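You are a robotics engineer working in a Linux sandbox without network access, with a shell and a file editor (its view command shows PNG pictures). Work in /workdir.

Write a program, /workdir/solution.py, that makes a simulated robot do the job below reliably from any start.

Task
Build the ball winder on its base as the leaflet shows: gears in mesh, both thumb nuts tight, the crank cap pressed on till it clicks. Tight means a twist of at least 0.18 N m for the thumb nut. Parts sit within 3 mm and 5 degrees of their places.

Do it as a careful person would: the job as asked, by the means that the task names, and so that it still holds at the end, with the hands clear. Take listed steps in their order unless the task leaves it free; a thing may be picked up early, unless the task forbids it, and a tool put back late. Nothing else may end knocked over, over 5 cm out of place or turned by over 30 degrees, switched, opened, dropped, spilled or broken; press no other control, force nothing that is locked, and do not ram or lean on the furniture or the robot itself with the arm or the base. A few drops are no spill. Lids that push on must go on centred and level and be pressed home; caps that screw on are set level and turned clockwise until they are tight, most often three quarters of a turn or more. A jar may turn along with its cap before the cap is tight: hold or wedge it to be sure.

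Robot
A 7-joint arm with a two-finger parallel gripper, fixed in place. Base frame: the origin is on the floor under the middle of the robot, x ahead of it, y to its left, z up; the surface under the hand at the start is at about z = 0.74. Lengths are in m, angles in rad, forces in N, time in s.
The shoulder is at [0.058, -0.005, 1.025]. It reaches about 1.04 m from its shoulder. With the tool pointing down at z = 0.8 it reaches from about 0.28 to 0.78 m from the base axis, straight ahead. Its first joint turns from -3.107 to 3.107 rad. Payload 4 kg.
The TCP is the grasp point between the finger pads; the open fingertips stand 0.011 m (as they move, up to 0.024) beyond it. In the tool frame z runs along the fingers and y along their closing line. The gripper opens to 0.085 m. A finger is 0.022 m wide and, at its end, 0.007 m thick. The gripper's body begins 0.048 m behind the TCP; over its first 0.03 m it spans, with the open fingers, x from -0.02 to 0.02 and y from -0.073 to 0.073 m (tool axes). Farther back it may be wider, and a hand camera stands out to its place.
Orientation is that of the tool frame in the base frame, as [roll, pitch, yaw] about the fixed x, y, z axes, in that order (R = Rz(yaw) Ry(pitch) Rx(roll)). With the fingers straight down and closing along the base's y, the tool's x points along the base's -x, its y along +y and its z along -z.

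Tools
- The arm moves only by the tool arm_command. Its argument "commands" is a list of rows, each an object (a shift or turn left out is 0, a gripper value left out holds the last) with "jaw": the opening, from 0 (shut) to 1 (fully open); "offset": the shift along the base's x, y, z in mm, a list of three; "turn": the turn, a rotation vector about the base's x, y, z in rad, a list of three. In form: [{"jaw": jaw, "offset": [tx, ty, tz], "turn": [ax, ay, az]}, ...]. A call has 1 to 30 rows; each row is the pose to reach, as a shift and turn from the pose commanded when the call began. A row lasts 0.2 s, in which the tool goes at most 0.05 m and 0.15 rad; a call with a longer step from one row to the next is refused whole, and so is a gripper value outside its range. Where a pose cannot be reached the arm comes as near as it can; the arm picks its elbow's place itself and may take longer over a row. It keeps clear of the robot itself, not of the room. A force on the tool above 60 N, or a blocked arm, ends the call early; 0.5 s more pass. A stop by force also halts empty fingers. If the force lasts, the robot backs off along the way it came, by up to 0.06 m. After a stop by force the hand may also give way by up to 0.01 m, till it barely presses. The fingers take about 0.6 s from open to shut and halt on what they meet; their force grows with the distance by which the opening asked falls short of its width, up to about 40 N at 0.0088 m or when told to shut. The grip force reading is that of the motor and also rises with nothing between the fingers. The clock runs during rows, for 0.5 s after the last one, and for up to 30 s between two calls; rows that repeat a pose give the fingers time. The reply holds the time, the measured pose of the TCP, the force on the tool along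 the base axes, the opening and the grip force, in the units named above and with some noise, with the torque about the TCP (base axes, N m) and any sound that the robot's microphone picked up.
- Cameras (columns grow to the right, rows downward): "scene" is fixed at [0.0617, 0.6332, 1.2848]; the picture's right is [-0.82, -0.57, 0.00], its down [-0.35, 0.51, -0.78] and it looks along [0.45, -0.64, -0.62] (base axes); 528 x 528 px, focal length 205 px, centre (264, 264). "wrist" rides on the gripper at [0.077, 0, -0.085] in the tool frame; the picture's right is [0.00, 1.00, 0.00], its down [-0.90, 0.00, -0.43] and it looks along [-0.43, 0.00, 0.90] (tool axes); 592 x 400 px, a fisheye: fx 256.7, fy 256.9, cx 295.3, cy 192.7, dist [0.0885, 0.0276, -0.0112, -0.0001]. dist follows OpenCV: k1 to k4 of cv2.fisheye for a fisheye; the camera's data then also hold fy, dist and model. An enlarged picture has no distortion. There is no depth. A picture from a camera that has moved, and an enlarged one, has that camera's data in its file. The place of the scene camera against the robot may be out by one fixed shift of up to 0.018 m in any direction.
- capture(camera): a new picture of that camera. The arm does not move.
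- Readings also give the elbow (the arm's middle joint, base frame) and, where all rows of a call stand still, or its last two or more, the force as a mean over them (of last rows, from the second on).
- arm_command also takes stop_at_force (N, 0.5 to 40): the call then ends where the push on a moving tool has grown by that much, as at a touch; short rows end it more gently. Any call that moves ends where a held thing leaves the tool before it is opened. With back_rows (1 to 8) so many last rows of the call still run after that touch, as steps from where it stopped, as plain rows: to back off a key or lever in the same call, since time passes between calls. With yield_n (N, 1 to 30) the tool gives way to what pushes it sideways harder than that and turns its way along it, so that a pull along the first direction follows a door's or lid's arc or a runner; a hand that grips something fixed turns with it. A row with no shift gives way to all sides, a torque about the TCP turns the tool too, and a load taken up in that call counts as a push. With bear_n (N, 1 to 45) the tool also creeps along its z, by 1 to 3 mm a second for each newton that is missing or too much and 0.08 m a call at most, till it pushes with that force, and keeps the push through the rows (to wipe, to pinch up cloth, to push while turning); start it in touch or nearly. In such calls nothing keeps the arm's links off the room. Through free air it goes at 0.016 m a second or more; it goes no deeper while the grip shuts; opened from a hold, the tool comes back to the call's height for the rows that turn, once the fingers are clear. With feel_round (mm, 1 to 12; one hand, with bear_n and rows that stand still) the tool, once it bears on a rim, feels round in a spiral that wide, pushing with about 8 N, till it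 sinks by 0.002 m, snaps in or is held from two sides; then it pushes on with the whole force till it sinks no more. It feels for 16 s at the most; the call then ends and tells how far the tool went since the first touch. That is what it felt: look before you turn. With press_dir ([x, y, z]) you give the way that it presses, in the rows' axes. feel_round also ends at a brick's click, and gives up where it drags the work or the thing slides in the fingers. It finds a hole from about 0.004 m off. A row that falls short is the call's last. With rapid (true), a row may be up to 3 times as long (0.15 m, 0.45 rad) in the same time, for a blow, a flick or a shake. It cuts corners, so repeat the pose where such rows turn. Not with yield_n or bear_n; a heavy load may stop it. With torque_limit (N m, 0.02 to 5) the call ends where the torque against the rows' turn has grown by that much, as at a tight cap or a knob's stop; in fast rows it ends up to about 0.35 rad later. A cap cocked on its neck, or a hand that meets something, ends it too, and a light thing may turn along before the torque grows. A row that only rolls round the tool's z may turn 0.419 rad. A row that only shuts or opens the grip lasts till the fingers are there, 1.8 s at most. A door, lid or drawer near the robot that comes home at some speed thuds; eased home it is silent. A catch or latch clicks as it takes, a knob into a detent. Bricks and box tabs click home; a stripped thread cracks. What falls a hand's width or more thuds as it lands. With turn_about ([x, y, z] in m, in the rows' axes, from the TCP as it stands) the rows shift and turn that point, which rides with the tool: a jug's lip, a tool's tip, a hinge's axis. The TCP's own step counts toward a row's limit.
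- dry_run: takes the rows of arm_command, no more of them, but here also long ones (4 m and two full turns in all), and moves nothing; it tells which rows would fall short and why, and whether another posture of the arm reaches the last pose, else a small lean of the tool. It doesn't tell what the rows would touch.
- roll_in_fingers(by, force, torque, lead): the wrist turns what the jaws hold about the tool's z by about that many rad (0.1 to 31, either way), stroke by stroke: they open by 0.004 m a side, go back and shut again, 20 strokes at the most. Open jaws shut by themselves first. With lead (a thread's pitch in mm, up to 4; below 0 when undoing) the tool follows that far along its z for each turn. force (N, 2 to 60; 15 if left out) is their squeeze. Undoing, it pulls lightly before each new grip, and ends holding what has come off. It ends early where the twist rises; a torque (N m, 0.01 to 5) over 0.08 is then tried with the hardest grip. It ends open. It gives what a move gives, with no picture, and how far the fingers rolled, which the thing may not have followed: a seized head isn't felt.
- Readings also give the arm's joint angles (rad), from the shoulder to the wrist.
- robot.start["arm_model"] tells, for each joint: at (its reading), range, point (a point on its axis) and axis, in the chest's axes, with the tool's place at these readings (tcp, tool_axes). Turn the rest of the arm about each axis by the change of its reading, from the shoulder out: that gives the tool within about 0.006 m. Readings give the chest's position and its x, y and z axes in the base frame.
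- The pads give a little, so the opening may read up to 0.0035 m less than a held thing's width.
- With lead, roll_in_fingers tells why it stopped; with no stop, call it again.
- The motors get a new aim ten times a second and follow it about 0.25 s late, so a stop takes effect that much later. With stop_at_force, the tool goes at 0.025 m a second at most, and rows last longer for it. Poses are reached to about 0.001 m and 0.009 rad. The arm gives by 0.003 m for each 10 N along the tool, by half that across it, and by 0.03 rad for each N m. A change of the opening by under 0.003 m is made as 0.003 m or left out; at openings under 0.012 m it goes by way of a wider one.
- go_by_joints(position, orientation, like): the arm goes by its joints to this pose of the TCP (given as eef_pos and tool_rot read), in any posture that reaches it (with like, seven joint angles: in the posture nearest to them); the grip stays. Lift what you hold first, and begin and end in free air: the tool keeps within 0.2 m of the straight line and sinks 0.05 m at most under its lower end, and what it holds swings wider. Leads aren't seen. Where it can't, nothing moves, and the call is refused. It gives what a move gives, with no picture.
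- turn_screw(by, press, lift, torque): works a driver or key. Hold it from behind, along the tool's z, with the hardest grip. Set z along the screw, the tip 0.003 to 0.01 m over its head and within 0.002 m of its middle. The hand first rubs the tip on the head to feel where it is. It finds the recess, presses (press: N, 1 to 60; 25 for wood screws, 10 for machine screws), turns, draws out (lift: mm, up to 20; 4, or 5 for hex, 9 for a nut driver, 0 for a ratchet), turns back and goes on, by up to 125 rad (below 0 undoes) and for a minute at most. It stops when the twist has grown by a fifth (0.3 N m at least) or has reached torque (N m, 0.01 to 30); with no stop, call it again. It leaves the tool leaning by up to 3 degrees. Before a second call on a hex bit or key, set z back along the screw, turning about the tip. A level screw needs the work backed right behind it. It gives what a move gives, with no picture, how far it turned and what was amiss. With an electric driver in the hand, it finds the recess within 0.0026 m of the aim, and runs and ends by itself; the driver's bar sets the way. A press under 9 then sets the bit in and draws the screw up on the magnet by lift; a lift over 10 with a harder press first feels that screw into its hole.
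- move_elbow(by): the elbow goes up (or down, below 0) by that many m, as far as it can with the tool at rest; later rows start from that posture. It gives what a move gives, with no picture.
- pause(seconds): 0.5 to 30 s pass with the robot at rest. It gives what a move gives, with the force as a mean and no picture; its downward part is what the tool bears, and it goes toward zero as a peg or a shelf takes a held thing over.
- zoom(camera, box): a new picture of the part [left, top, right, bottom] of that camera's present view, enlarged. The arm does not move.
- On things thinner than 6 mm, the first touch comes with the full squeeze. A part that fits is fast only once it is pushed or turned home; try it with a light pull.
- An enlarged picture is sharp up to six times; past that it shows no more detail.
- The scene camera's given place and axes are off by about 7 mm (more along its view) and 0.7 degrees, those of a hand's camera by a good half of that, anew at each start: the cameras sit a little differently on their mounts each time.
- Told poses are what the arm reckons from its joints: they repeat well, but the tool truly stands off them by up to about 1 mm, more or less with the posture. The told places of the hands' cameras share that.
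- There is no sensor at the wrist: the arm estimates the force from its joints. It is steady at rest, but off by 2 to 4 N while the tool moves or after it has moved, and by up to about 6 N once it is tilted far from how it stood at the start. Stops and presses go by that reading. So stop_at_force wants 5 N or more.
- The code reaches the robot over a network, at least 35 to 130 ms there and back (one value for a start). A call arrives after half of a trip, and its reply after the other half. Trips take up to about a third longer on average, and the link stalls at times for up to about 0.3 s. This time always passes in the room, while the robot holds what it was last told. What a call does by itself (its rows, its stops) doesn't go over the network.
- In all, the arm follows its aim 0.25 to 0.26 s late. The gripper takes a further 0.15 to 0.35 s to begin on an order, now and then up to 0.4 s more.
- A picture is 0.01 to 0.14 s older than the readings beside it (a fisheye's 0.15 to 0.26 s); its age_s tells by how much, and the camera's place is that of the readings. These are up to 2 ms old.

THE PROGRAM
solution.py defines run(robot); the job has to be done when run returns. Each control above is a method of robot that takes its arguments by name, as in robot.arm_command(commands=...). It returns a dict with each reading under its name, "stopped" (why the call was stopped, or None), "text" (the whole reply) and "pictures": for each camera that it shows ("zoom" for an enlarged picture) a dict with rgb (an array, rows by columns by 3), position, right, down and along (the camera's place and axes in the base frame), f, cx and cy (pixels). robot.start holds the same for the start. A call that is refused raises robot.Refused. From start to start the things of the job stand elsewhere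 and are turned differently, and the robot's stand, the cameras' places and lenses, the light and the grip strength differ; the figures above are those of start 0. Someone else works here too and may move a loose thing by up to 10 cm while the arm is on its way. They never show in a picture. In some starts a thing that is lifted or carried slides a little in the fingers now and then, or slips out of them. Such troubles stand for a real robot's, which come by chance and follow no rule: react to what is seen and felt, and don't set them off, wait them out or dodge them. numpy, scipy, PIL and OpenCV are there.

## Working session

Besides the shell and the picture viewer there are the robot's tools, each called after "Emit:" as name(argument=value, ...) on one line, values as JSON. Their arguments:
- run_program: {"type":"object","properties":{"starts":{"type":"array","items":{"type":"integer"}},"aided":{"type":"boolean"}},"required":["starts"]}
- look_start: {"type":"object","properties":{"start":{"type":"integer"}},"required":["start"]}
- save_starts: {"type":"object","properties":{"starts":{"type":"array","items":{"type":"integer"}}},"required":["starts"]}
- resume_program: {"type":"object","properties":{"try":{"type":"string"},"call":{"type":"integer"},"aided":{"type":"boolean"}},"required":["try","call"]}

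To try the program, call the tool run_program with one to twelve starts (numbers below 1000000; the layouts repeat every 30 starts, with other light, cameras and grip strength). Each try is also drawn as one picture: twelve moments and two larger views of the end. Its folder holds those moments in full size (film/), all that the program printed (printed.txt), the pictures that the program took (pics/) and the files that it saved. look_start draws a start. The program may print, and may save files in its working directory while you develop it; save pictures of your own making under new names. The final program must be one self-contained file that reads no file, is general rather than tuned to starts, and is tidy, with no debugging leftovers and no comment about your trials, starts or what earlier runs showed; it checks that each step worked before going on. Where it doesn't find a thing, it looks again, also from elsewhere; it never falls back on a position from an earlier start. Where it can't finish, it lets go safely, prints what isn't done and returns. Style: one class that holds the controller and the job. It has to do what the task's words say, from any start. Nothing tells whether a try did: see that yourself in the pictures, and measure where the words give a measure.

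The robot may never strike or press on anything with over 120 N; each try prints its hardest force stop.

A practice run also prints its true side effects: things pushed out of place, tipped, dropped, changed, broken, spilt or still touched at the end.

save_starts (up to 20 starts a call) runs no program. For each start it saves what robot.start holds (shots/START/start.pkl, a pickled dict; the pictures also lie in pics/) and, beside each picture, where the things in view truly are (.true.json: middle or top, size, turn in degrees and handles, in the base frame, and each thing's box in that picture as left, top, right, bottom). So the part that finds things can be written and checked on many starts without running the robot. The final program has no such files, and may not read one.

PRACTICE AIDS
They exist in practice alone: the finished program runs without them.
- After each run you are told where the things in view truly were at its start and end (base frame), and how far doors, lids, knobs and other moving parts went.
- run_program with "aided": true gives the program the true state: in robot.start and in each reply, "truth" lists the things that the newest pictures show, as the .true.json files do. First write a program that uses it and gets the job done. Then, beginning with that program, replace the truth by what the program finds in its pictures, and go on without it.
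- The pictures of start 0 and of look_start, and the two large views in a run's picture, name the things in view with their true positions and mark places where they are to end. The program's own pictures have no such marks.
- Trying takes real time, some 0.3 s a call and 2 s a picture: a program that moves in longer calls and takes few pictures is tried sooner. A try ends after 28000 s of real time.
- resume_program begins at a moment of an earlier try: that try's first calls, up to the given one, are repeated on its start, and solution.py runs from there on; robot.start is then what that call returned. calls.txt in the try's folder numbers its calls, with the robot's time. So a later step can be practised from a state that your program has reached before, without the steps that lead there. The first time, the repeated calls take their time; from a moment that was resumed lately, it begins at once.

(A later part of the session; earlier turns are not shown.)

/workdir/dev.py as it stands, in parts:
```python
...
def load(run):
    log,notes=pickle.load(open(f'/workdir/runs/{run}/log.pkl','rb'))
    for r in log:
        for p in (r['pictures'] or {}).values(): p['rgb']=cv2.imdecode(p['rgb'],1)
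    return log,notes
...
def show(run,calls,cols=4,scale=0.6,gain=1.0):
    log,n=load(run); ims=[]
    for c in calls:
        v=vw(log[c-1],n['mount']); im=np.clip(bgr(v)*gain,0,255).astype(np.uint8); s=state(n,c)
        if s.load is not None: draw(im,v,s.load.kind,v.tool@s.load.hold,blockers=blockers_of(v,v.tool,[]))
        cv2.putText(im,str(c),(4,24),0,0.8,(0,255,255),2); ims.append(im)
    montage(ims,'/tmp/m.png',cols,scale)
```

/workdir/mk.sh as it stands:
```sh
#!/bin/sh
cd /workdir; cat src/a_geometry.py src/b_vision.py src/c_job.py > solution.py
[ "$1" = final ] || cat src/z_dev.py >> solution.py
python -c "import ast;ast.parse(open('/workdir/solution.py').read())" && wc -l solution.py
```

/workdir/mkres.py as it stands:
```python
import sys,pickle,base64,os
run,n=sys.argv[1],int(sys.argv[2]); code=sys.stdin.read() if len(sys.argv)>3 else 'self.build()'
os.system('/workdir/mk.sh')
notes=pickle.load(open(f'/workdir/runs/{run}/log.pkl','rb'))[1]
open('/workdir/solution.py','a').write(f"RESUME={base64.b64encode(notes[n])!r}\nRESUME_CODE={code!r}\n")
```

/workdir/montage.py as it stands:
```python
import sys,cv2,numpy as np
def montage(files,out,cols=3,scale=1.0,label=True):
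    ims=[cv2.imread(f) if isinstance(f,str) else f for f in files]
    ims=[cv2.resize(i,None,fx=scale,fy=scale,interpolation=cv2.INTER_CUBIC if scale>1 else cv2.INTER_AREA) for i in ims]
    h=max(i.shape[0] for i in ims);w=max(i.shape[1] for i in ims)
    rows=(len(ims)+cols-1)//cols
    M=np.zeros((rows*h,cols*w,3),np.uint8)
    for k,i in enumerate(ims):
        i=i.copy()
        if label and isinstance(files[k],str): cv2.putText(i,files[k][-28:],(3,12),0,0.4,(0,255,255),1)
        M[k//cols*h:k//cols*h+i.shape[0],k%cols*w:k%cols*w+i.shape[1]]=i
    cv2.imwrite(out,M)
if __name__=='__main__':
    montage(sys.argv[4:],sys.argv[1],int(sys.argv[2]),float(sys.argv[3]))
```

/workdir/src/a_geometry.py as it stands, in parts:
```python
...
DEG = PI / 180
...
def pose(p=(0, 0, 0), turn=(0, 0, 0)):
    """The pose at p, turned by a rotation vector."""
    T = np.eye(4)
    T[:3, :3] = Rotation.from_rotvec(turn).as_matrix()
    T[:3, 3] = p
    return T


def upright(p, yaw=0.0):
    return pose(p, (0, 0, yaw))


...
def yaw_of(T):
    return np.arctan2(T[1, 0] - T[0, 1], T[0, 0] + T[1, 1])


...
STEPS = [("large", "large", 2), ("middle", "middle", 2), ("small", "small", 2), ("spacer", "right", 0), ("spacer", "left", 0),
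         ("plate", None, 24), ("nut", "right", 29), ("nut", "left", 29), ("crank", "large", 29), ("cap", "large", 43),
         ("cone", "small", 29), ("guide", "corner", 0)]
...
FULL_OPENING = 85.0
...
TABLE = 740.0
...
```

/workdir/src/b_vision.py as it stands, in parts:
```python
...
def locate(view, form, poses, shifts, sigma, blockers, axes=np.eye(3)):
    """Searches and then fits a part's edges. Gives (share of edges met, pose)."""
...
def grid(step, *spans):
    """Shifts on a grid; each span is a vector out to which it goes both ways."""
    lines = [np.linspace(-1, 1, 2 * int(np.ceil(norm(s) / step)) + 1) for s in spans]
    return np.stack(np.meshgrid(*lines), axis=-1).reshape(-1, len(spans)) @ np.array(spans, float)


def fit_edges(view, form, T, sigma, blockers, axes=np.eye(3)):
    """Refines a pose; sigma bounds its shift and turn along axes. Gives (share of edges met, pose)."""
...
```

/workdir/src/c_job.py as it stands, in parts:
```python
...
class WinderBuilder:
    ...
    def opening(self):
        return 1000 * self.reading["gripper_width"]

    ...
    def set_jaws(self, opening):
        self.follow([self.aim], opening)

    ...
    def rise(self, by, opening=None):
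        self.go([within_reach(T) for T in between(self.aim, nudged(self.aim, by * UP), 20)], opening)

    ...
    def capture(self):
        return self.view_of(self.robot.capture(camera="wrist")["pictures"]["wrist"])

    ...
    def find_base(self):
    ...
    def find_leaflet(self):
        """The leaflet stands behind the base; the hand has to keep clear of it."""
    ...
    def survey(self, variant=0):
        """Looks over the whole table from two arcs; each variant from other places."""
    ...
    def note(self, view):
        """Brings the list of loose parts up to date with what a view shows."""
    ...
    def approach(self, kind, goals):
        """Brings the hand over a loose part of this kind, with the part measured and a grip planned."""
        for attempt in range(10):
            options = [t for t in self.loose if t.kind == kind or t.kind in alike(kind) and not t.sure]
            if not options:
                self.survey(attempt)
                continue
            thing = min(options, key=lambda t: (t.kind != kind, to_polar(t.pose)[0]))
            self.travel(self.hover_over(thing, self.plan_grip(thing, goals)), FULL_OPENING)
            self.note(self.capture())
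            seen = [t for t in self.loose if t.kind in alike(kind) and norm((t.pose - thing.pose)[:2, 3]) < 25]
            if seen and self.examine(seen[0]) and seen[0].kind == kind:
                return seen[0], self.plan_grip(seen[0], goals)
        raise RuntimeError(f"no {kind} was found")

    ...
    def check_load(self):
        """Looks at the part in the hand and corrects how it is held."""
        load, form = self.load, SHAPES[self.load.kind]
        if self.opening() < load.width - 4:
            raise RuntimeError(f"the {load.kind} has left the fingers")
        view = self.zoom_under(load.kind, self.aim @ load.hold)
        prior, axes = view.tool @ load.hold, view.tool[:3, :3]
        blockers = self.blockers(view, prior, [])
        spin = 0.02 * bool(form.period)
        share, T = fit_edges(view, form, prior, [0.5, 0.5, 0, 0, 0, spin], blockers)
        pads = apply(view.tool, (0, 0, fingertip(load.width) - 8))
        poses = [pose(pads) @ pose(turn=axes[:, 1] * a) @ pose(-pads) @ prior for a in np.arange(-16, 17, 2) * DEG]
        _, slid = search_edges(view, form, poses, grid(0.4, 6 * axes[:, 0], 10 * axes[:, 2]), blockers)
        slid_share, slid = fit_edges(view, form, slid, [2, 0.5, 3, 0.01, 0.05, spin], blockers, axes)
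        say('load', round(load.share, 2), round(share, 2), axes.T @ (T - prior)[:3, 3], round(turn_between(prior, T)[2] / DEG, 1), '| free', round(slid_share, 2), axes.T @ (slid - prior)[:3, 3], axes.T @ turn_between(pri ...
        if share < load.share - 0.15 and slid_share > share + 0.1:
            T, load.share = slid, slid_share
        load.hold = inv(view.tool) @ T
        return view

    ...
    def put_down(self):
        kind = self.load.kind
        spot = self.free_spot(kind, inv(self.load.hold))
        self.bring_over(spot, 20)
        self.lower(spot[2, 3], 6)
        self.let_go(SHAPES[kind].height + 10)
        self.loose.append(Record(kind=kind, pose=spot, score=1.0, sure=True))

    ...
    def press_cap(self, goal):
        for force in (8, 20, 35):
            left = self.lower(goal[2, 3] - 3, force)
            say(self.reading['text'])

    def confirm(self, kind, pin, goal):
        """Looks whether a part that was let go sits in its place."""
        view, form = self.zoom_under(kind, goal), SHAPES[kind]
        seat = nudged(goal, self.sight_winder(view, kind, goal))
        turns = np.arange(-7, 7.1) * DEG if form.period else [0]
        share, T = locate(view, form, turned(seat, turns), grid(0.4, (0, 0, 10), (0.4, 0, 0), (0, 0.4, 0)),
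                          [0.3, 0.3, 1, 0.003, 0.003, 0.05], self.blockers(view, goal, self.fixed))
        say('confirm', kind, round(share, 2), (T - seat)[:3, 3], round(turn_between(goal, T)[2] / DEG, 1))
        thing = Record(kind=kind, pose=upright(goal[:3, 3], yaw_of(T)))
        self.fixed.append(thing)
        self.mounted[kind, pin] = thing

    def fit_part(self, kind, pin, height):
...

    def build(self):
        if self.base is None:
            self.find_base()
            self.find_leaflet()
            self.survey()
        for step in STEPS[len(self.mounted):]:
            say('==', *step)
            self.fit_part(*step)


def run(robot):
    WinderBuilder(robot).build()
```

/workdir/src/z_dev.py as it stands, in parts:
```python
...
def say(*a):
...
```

```bash
cd /workdir; cat runs/021_start0/say.txt | cut -c1-200 | grep -v "^chest\|^elbow\|^joint"
```

```text
[0] == nut right 29
[3] examine nut [0.94] [502.21 -40.72 740.  ] 6.7 moved [-0.67 -0.36]
[3] take nut [444.08  -5.26 767.03  -2.99   0.    -0.  ] 38 True
[7] width 25.5 40.1
[8] held 0.93 [-0.37  0.38 26.96] planned [-0.   -0.   27.03] turn [-0.03  0.09 -0.52]
[8] goal [526.14   3.88 811.94  -4.36  -0.09   0.03]
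[10] load 0.93 0.58 [-0.13 -0.04  0.  ] 0.5 | free 0.64 [ 0.82  0.04 -1.24] [ 0.09 -0.48 -0.2 ]
[10] sight 0.69 [-0.4  -0.59  0.  ]
[10] align [ 0.01 -0.65  0.48] [-1.44  2.16 -4.94]
[13] load 0.93 0.6 [-0.    0.02  0.  ] 0.5 | free 0.62 [-1.03 -0.03  0.72] [ 0.04 -2.15 -0.03]
[13] sight 0.68 [-0.59  0.04  0.  ]
[13] align [-0.12  1.25 -0.15] [ 1.64 -2.18 -7.86]
[15] load 0.93 0.67 [-0. -0.  0.] 0.8 | free 0.63 [ 1.2   0.03 -0.85] [ 0.07  1.93 -0.51]
[15] sight 0.63 [-0.3  -0.05  0.  ]
[15] align [ 0.01 -0.55  0.3 ] [  1.64  -2.81 -13.43]
[17] load 0.93 0.8 [0.05 0.01 0.  ] 0.9 | free 0.69 [ 0.73  0.01 -0.79] [ 0.12  0.11 -0.64]
[17] sight 0.77 [-0.28  0.49 -0.  ]
[17] align [ 0.03  0.08 -0.72] [ -3.64   4.85 -20.25]
[19] lower 0.6 [-1.3, -2.2, 2.0] 
[21] stroke 1.7 [-0.3, -2.3, 5.0] None
[26] stroke 5.3 [-1.5, -3.4, 0.2] None
[31] stroke 8.9 [0.5, -2.0, 0.1] None
[36] stroke 12.5 [1.0, -3.6, 0.7] None
[41] stroke 16.1 [1.0, -3.8, -0.1] None
[46] stroke 19.7 [0.4, -5.0, 0.1] None
[51] stroke 23.3 [0.0, -3.5, 0.6] None
[56] stroke 26.9 [1.3, -2.5, 0.1] None
[61] stroke 30.5 [0.5, -2.1, -0.1] None
[66] stroke 34.1 [-1.2, -3.0, -1.5] None
[71] stroke 37.7 [0.2, -5.4, -1.8] None
[76] stroke 38.3 [2.3, 1.0, 0.1] stopped in row 3: the torque grew by the amount asked; the commanded pose is now the measured one
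[81] tight stopped in row 4: the torque grew by the amount asked; the commanded pose is now the measured one
[84] sight 0.72 [-0.03 -0.43 -0.  ]
[84] confirm nut 0.95 [-0.11 -0.4  -0.1 ] 6.0
[84] == nut left 29
[87] examine nut [0.93] [ 696.12 -198.84  740.  ] 13.4 moved [ 0.39 -0.4 ]
[87] take nut [666.47 -17.36 767.03   0.8    0.     0.  ] 38 True
[91] width 25.5 39.7
[92] held 0.93 [-0.23  0.3  27.18] planned [-0.   -0.   27.03] turn [-0.08  0.1  -0.33]
[92] goal [587.9   26.86 812.16   2.85  -0.1    0.08]
[94] load 0.93 0.56 [-0.12 -0.02 -0.  ] 0.5 | free 0.62 [ 0.64  0.06 -0.94] [ 0.03 -0.38 -0.15]
[94] sight 0.61 [ 0.08 -0.72  0.  ]
[94] align [ 0.31 -0.61  0.04] [-2.43  1.74 -8.45]
[97] load 0.93 0.61 [ 0.03 -0.01  0.  ] 0.5 | free 0.65 [ 0.83  0.07 -1.01] [ 0.04 -0.28 -0.26]
[97] sight 0.57 [ 0.04 -0.89 -0.  ]
[97] align [-0.21  0.12 -0.18] [-2.2   1.61 -8.47]
[99] lower 0.6 [2.2, 0.2, 1.8] 
[101] stroke 1.8 [-0.7, 0.5, 4.2] None
[106] stroke 5.4 [0.9, -0.6, 0.0] None
[111] stroke 9.0 [2.0, -1.0, -0.8] None
[116] stroke 12.6 [2.6, 0.1, 0.0] None
[121] stroke 16.2 [1.4, -0.1, -0.5] None
[126] stroke 19.8 [1.7, 0.1, -1.1] None
[131] stroke 23.4 [1.6, 0.4, -0.4] None
[136] stroke 27.0 [1.2, -0.2, -1.0] None
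[141] stroke 30.6 [1.7, -0.3, 0.4] None
[146] stroke 34.2 [2.0, -1.3, -0.2] None
[151] stroke 37.8 [1.7, -0.7, 0.3] None
[156] stroke 38.6 [1.2, 1.5, 0.4] stopped in row 3: the torque grew by the amount asked; the commanded pose is now the measured one
[161] tight stopped in row 2: the torque grew by the amount asked; the commanded pose is now the measured one
[164] sight 0.47 [ 0.57 -1.18 -0.  ]
[164] confirm nut 0.85 [-0.36  0.36 -0.09] -6.9
[164] == crank large 29
[167] examine crank [0.6] [628.14 -81.56 740.  ] -34.5 moved [-2.12  0.01]
[167] take crank [573.96  -8.17 766.47 -26.29  -0.    -0.  ] 39 False
[171] width 27.2 39.7
[172] held 0.45 [-0.3   0.15 26.72] planned [ 0.   -0.   26.47] turn [ 0.26 -0.02  1.78]
[174] load 0.45 0.52 [0.15 0.09 0.  ] 0.3 | free 0.64 [ 0.11  0.15 -1.04] [ 0.11 -2.25 -0.43]
[174] sight 0.0 [0. 0. 0.]
[174] align [ 6.78  0.24 -0.21] [  -0.71   -0.21 -679.68]
[176] load 0.45 0.57 [ 0.12 -0.08 -0.  ] -0.1 | free 0.65 [-0.06  0.13 -0.99] [ 0.13 -2.38 -0.24]
[176] sight 0.0 [0. 0. 0.]
[176] align [-0.1   0.26  0.26] [-3.4   2.88 -1.59]
[177] lower 0.2 [1.5, 0.3, 2.1] 
[183] examine crank [0.63] [636.29 -81.46 740.  ] -73.4 moved [ 1.95 -0.58]
[183] take crank [582.01  -8.05 766.47 114.6   -0.    -0.  ] 39 True
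[187] width 27.2 39.4
[188] held 0.66 [-0.73  0.01 26.26] planned [ 0.   -0.   26.47] turn [-0.11  0.07  1.29]
[188] goal [535.65  11.32 811.23 -10.44  -0.06   0.11]
```

```bash
cd /workdir; tail -5 runs/021_start0/calls.txt; python - <<'EOF'
from dev import *
log,n=load('021_start0')
print(log[-1]['text']); print(len(log[-1]['kw']['commands']), [np.round(r['offset']) for r in log[-1]['kw']['commands'][:9]])
show('021_start0',[167,172,174,183,188,10,13,17],4,0.75)
EOF
```

```text
328 645.5 s arm_command
329 648.9 s arm_command
330 650.5 s arm_command
331 650.5 s zoom
332 652.6 s arm_command
time: 652.6
eef_pos: [0.636, -0.0679, 0.8973]
tool_rot: [3.142, -0.002, 1.733]
wrist_force: [1.9, 1.3, 0.0]
moment: [-0.16, 0.2, 0.07]
gripper_width: 0.0
grip_force: 29.9
joint angles: [-0.377, 0.829, -0.534, 1.192, 0.408, 1.223, 1.583]
elbow: [0.3442, -0.1188, 1.3119]
joints allow a turn about the tool's z of: [5.411, -1.745]
chest position: [-0.0002, -0.0, 1.0249]
chest axes: [[1.0, 0.0, 0.0], [0.0, 1.0, 0.0], [0.0, 0.0, 1.0]]
stopped in row 7: the held thing left the tool; the commanded pose is now the measured one
24 [array([ 0.,  0., 32.]), array([ 0.,  0., 65.]), array([ 0.,  0., 97.]), array([  0.,   0., 130.]), array([  0.,   0., 130.]), array([ -1.,  14., 130.]), array([ -3.,  28., 130.]), array([ -6.,  43., 130.]), array([ -8.,  56., 130.])]
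```

View /tmp/m.png

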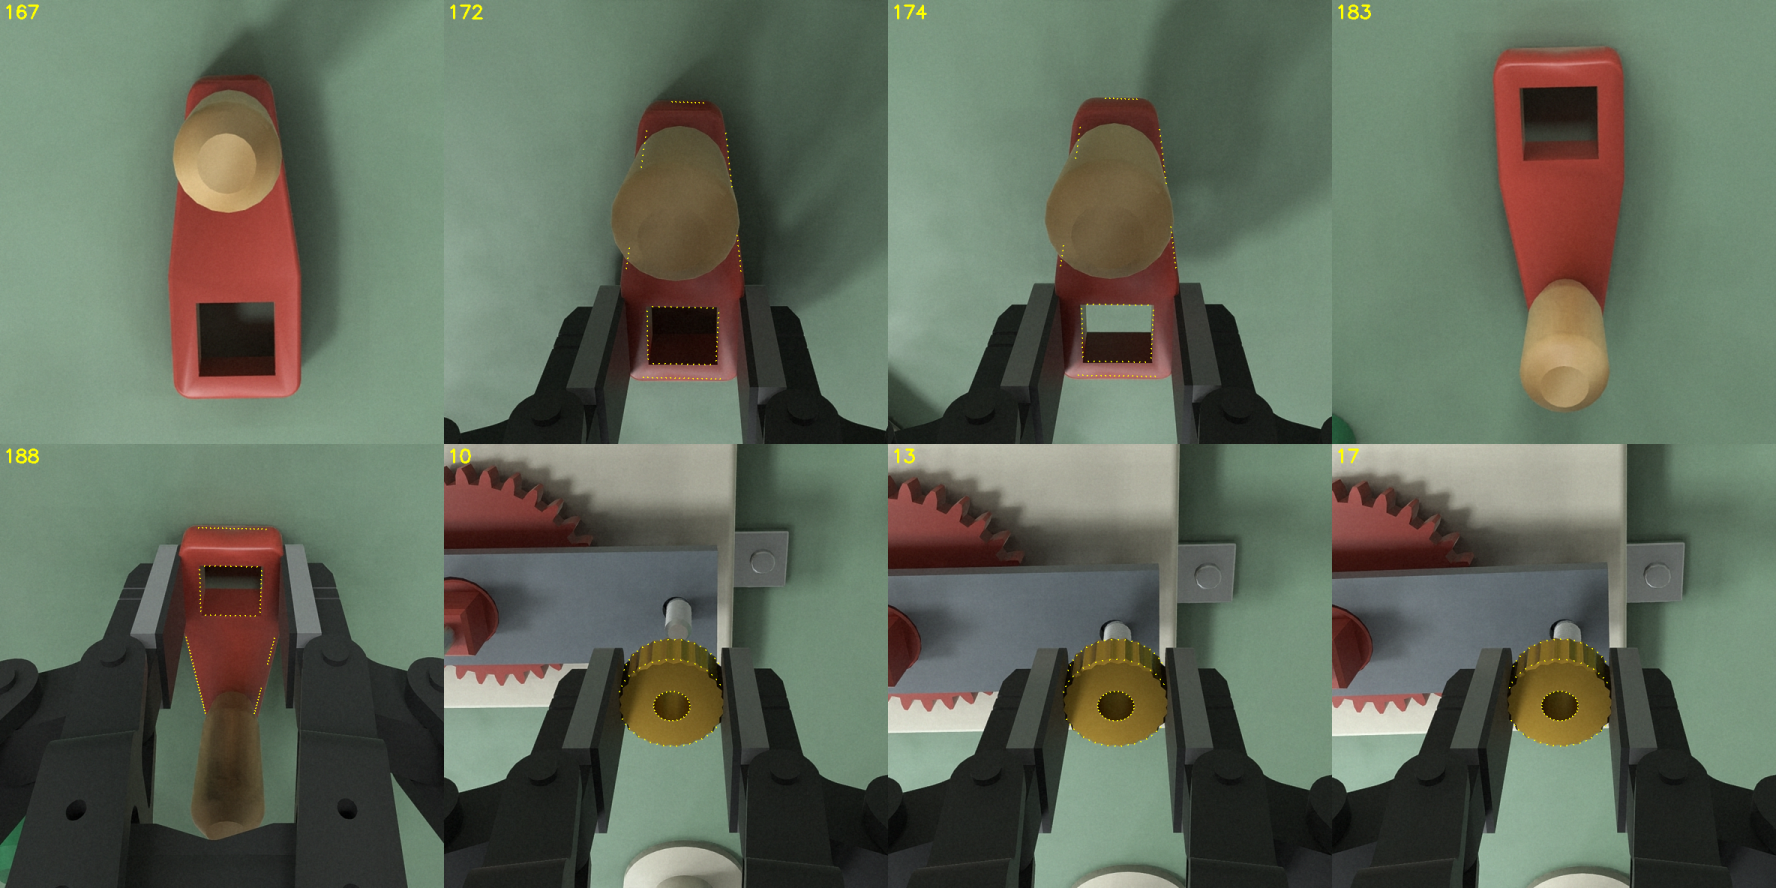

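View /workdir/runs/021_start0/film.png

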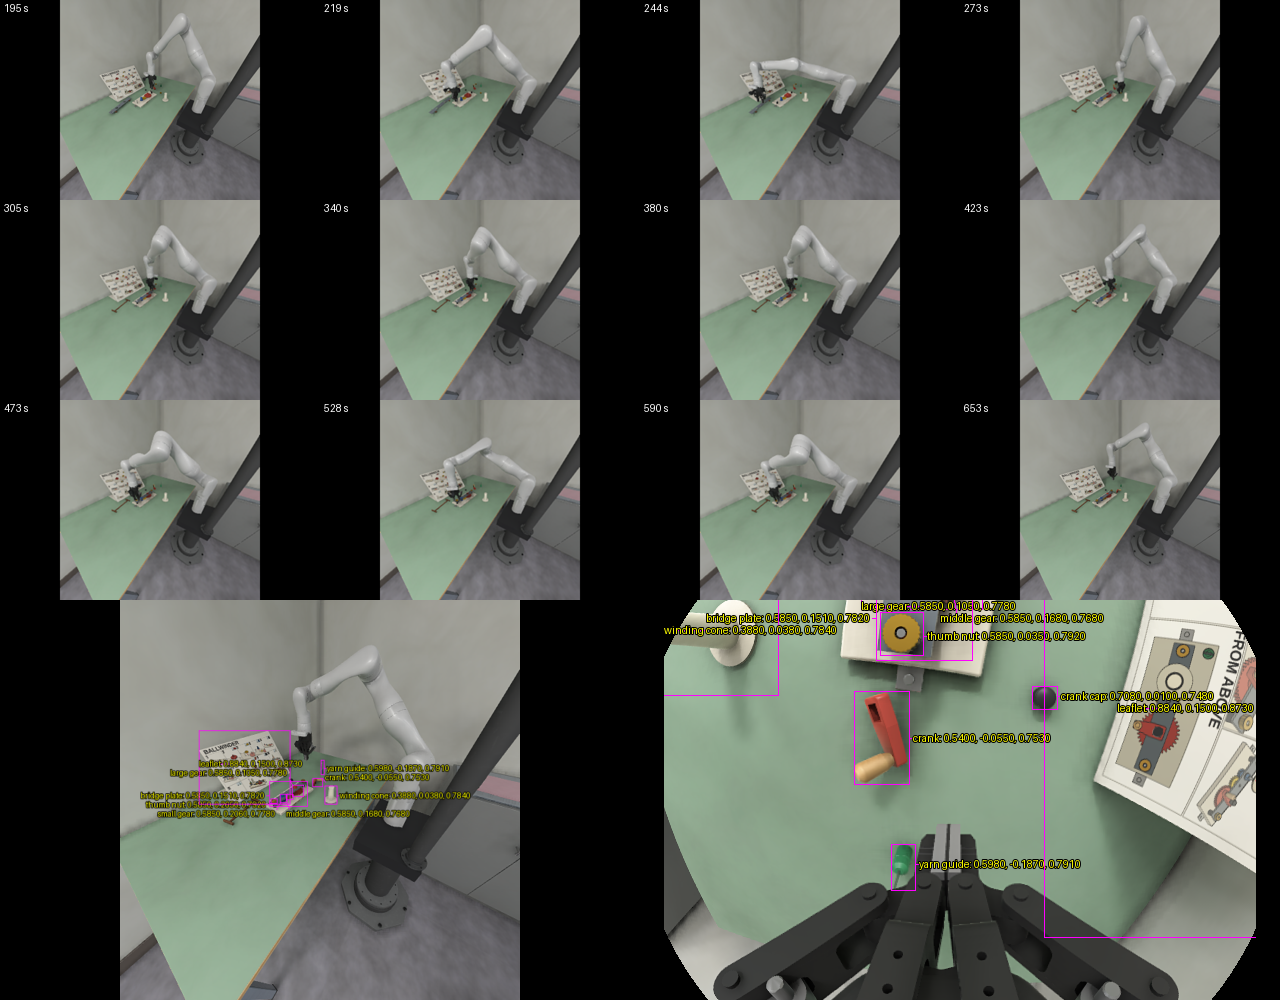

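```bash
cd /workdir; python - <<'EOF'
c=open('src/c_job.py').read()
c=c.replace('''        share, T = fit_edges(view, form, prior, [0.5, 0.5, 0, 0, 0, spin], blockers)
''','''        poses = [prior @ upright((0, 0, 0), a * DEG) for a in ((0, -1.5, 1.5, -3, 3, -4.5, 4.5) if form.period else [0])]
        share, T = locate(view, form, poses, grid(0.2, 0.4 * axes[:, 0]), [0.5, 0.5, 0, 0, 0, spin], blockers)
''')
c=c.replace('''        poses = [pose(pads) @ pose(turn=axes[:, 1] * a) @ pose(-pads) @ prior for''','''        poses = [pose(pads) @ pose(turn=axes[:, 1] * a) @ pose(-pads) @ T for''')
c=c.replace('''        thing = Record(kind=kind, pose=upright(goal[:3, 3], yaw_of(T)))
''','''        thing = Record(kind=kind, pose=upright(goal[:3, 3] + (T - seat)[:3, 3] * (1, 1, 0), yaw_of(T)))
''')
open('src/c_job.py','w').write(c)
EOF
python mkres.py 021_start0 164
```

```text
1368 solution.py
```

Emit:
resume_program(try="021_start0", call=307, aided=true)

```text
start 0: the program ran to its end; ended at 598 s after 1 calls; force stops 0; side effects: none; picture: runs/022_start0/film.png
truly, at the start (base frame, m): large gear middle [0.504, 0.449, 0.76], turned -165.0 degrees; middle gear middle [0.489, 0.553, 0.75], turned 160.0 degrees; small gear middle [0.359, 0.232, 0.76], turned 38.0 degrees; bridge plate middle [0.708, 0.37, 0.754], turned -79.0 degrees; spacer middle [0.619, 0.005, 0.752], turned 91.0 degrees; spacer middle [0.495, 0.194, 0.752], turned 163.0 degrees; crank middle [0.645, -0.093, 0.764], turned -35.0 degrees; winding cone middle [0.388, 0.038, 0.784], turned 52.0 degrees; yarn guide middle [0.598, -0.187, 0.791], turned -72.0 degrees; thumb nut middle [0.697, -0.198, 0.747], turned 111.0 degrees; thumb nut middle [0.503, -0.04, 0.747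], turned 179.0 degrees; crank cap middle [0.708, 0.01, 0.748], turned 44.0 degrees; leaflet middle [0.884, 0.15, 0.873], turned -90.0 degrees
truly, at the end (base frame, m): large gear middle [0.585, 0.105, 0.778], turned 180.0 degrees; middle gear middle [0.585, 0.168, 0.768], turned -179.0 degrees; small gear middle [0.585, 0.206, 0.778], turned 88.0 degrees; bridge plate middle [0.585, 0.151, 0.782], turned -90.0 degrees; crank middle [0.645, -0.093, 0.764], turned -35.0 degrees; winding cone middle [0.388, 0.038, 0.784], turned 52.0 degrees; yarn guide middle [0.598, -0.187, 0.791], turned -72.0 degrees; thumb nut middle [0.697, -0.198, 0.747], turned 111.0 degrees; crank cap middle [0.708, 0.01, 0.748], turned 44.0 degrees; leaflet middle [0.884, 0.15, 0.873], turned -90.0 degrees
Traceback (most recent call last):
  File "solution.py", line 1357, in run
    exec(RESUME_CODE, globals() | {'self': w})
    ~~~~^^^^^^^^^^^^^^^^^^^^^^^^^^^^^^^^^^^^^^
  File "<string>", line 1, in <module>
  File "solution.py", line 1305, in build
    self.fit_part(*step)
    ~~~~~~~~~~~~~^^^^^^^
  File "solution.py", line 1277, in fit_part
    thing, plan = self.approach(kind, goals)
                  ~~~~~~~~~~~~~^^^^^^^^^^^^^
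  File "solution.py", line 1062, in approach
    self.travel(self.hover_over(thing, self.plan_grip(thing, goals)), FULL_OPENING)
    ~~~~~~~~~~~^^^^^^^^^^^^^^^^^^^^^^^^^^^^^^^^^^^^^^^^^^^^^^^^^^^^^^^^^^^^^^^^^^^^
  File "solution.py", line 848, in travel
    self.go(up + over + down or [target], opening)
    ~~~~~~~^^^^^^^^^^^^^^^^^^^^^^^^^^^^^^^^^^^^^^^
  File "solution.py", line 809, in go
    raise RuntimeError(f"the arm stopped on its way: {self.reading['stopped']}")
RuntimeError: the arm stopped on its way: None

cpu 0 calls 1 time 597.8
```

```bash
cd /workdir; cat runs/022_start0/say.txt | cut -c1-200 | grep -v "^chest\|^elbow\|^joint"
```

```text
[0] == crank large 29
```

```bash
cd /workdir; diff <(cat runs/021_start0/calls.txt) <(cat runs/022_start0/calls.txt) | head -20; python - <<'EOF'
from dev import *
log,n=load('022_start0')
print(log[-1]['text'])
log,n=load('021_start0'); print(log[161]['text'])
EOF
cat runs/022_start0/printed.txt | head
```

```text
162,332c162,308
< 162 288.6 s arm_command
< 163 289.9 s arm_command
< 164 292.2 s arm_command
< 165 294.0 s arm_command
< 166 297.6 s arm_command
< 167 298.3 s arm_command
< 168 299.9 s arm_command
< 169 305.2 s arm_command
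< 170 307.2 s arm_command
< 171 310.9 s arm_command
< 172 311.7 s arm_command
< 173 313.2 s arm_command
< 174 316.9 s arm_command
< 175 318.4 s arm_command
< 176 322.1 s arm_command
< 177 322.9 s arm_command
< 178 324.4 s arm_command
< 179 328.2 s arm_command
< 180 329.7 s arm_command
time: 597.8
eef_pos: [0.6957, -0.1969, 0.8376]
tool_rot: [3.138, -0.001, 2.444]
wrist_force: [0.6, 1.4, -0.6]
moment: [-0.1, 0.1, 0.12]
gripper_width: 0.0851
grip_force: 0.0
joint angles: [0.077, 1.372, 1.618, 0.843, -1.456, 1.738, -3.06]
elbow: [0.4731, 0.0201, 1.101]
out of reach, approached as far as the arm can: row 1 (row 1: joint 7 at its end (1 is at the shoulder); short by 0.011 m and 0.0 rad)
joints allow a turn about the tool's z of: [0.0, -6.109]
chest position: [-0.0002, -0.0, 1.0249]
chest axes: [[1.0, 0.0, 0.0], [0.0, 1.0, 0.0], [0.0, 0.0, 1.0]]
time: 606.4
eef_pos: [0.5848, 0.2653, 0.8113]
tool_rot: [-3.141, 0.002, 1.51]
wrist_force: [1.0, 1.2, -0.7]
mean force: [1.43, 1.3, -0.65]
moment: [-0.04, 0.14, -0.06]
gripper_width: 0.0361
grip_force: 0.1
joint angles: [0.236, 0.941, -0.473, 1.251, 0.44, 1.051, 0.752]
elbow: [0.3898, 0.0729, 1.275]
joints allow a turn about the tool's z of: [4.712, -2.618]
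chest position: [-0.0002, -0.0, 1.0249]
chest axes: [[1.0, 0.0, 0.0], [0.0, 1.0, 0.0], [0.0, 0.0, 1.0]]
Traceback (most recent call last):
  File "solution.py", line 1357, in run
    exec(RESUME_CODE, globals() | {'self': w})
    ~~~~^^^^^^^^^^^^^^^^^^^^^^^^^^^^^^^^^^^^^^
  File "<string>", line 1, in <module>
  File "solution.py", line 1305, in build
    self.fit_part(*step)
    ~~~~~~~~~~~~~^^^^^^^
  File "solution.py", line 1277, in fit_part
    thing, plan = self.approach(kind, goals)
```

View /workdir/runs/022_start0/film.png

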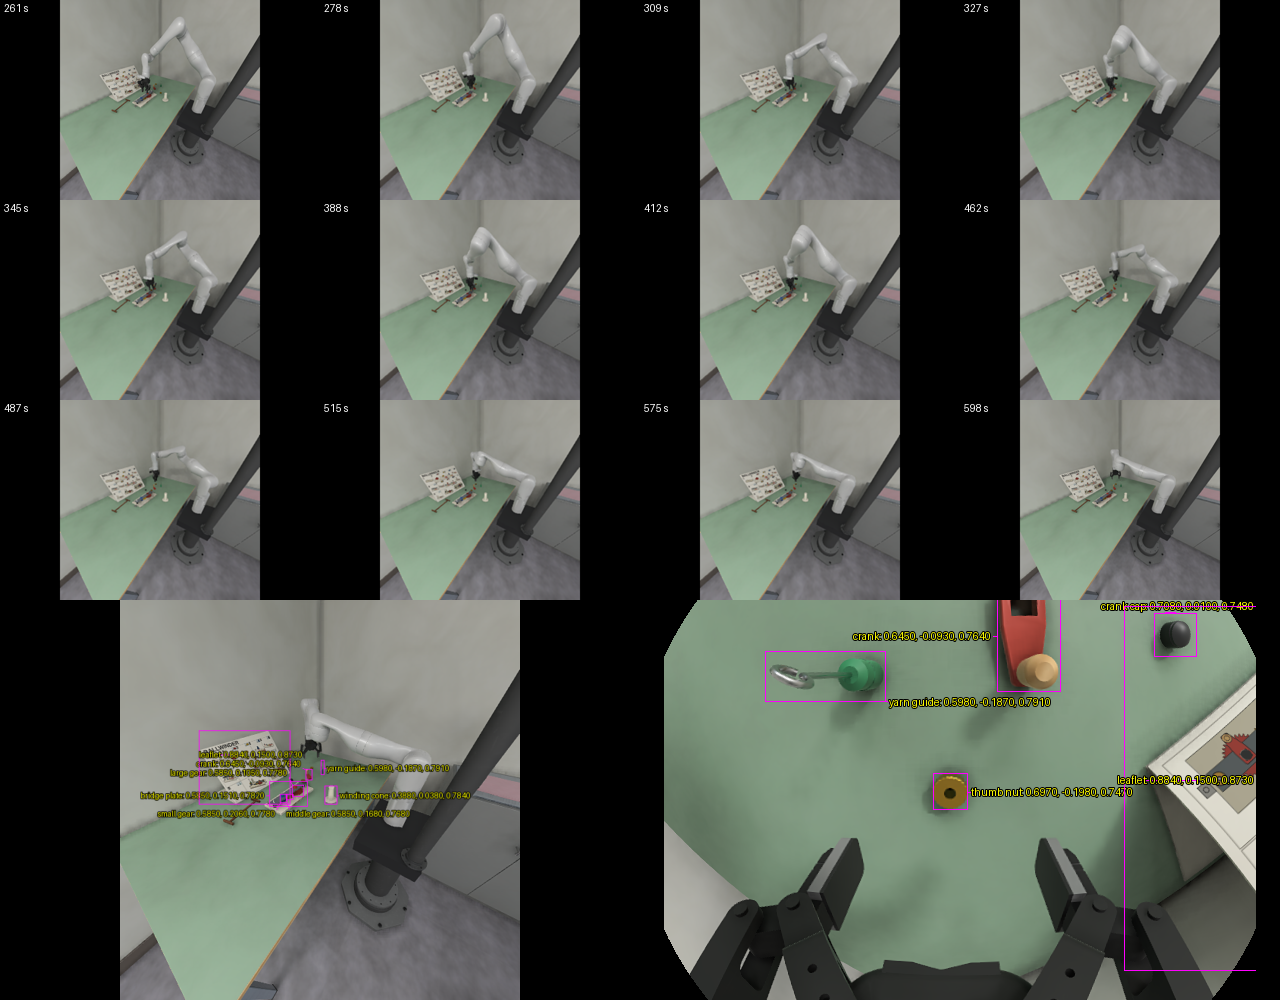

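```bash
cd /workdir; python - <<'EOF'
c=open('src/c_job.py').read()
i=c.index('    def build(self');j=c.index('def run(robot)')
c=c[:i]+'''    def recover(self):
        """Gets the hand empty and clear after a step went wrong, and looks at what is under it."""
        if self.load is not None and self.opening() > self.load.width - 4:
            self.put_down()
        self.load = None
        self.set_jaws(min(self.opening() + 8, FULL_OPENING))
        self.rise(max(TABLE + 190 - self.aim[2, 3], 0))
        self.set_jaws(FULL_OPENING)
        self.note(self.capture())
        say('recovered', [(t.kind, t.pose[:2, 3].round().tolist(), round(t.score, 2)) for t in self.loose])

    def build(self):
        if self.base is None:
            self.find_base()
            self.find_leaflet()
            self.survey()
        for step in STEPS[len(self.mounted):]:
            say('==', *step)
            for attempt in range(3):
                try:
                    self.fit_part(*step)
                    break
                except RuntimeError as trouble:
                    say('TROUBLE', trouble)
                    if 'was found' in str(trouble):
                        raise
                    self.recover()
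            else:
                raise RuntimeError('gave up')
        self.rise(60)


'''+c[j:]
c=c.replace("for attempt in range(10):\n            options","for attempt in range(5):\n            options")
c=c.replace('''            say(self.reading['text'])''','''            say(' | '.join(l for l in self.reading['text'].split('\\n') if not l.startswith(('chest','elbow','joint','grip','tool_rot'))))''')
open('src/c_job.py','w').write(c)
EOF
./mk.sh
```

```text
1390 solution.py
```

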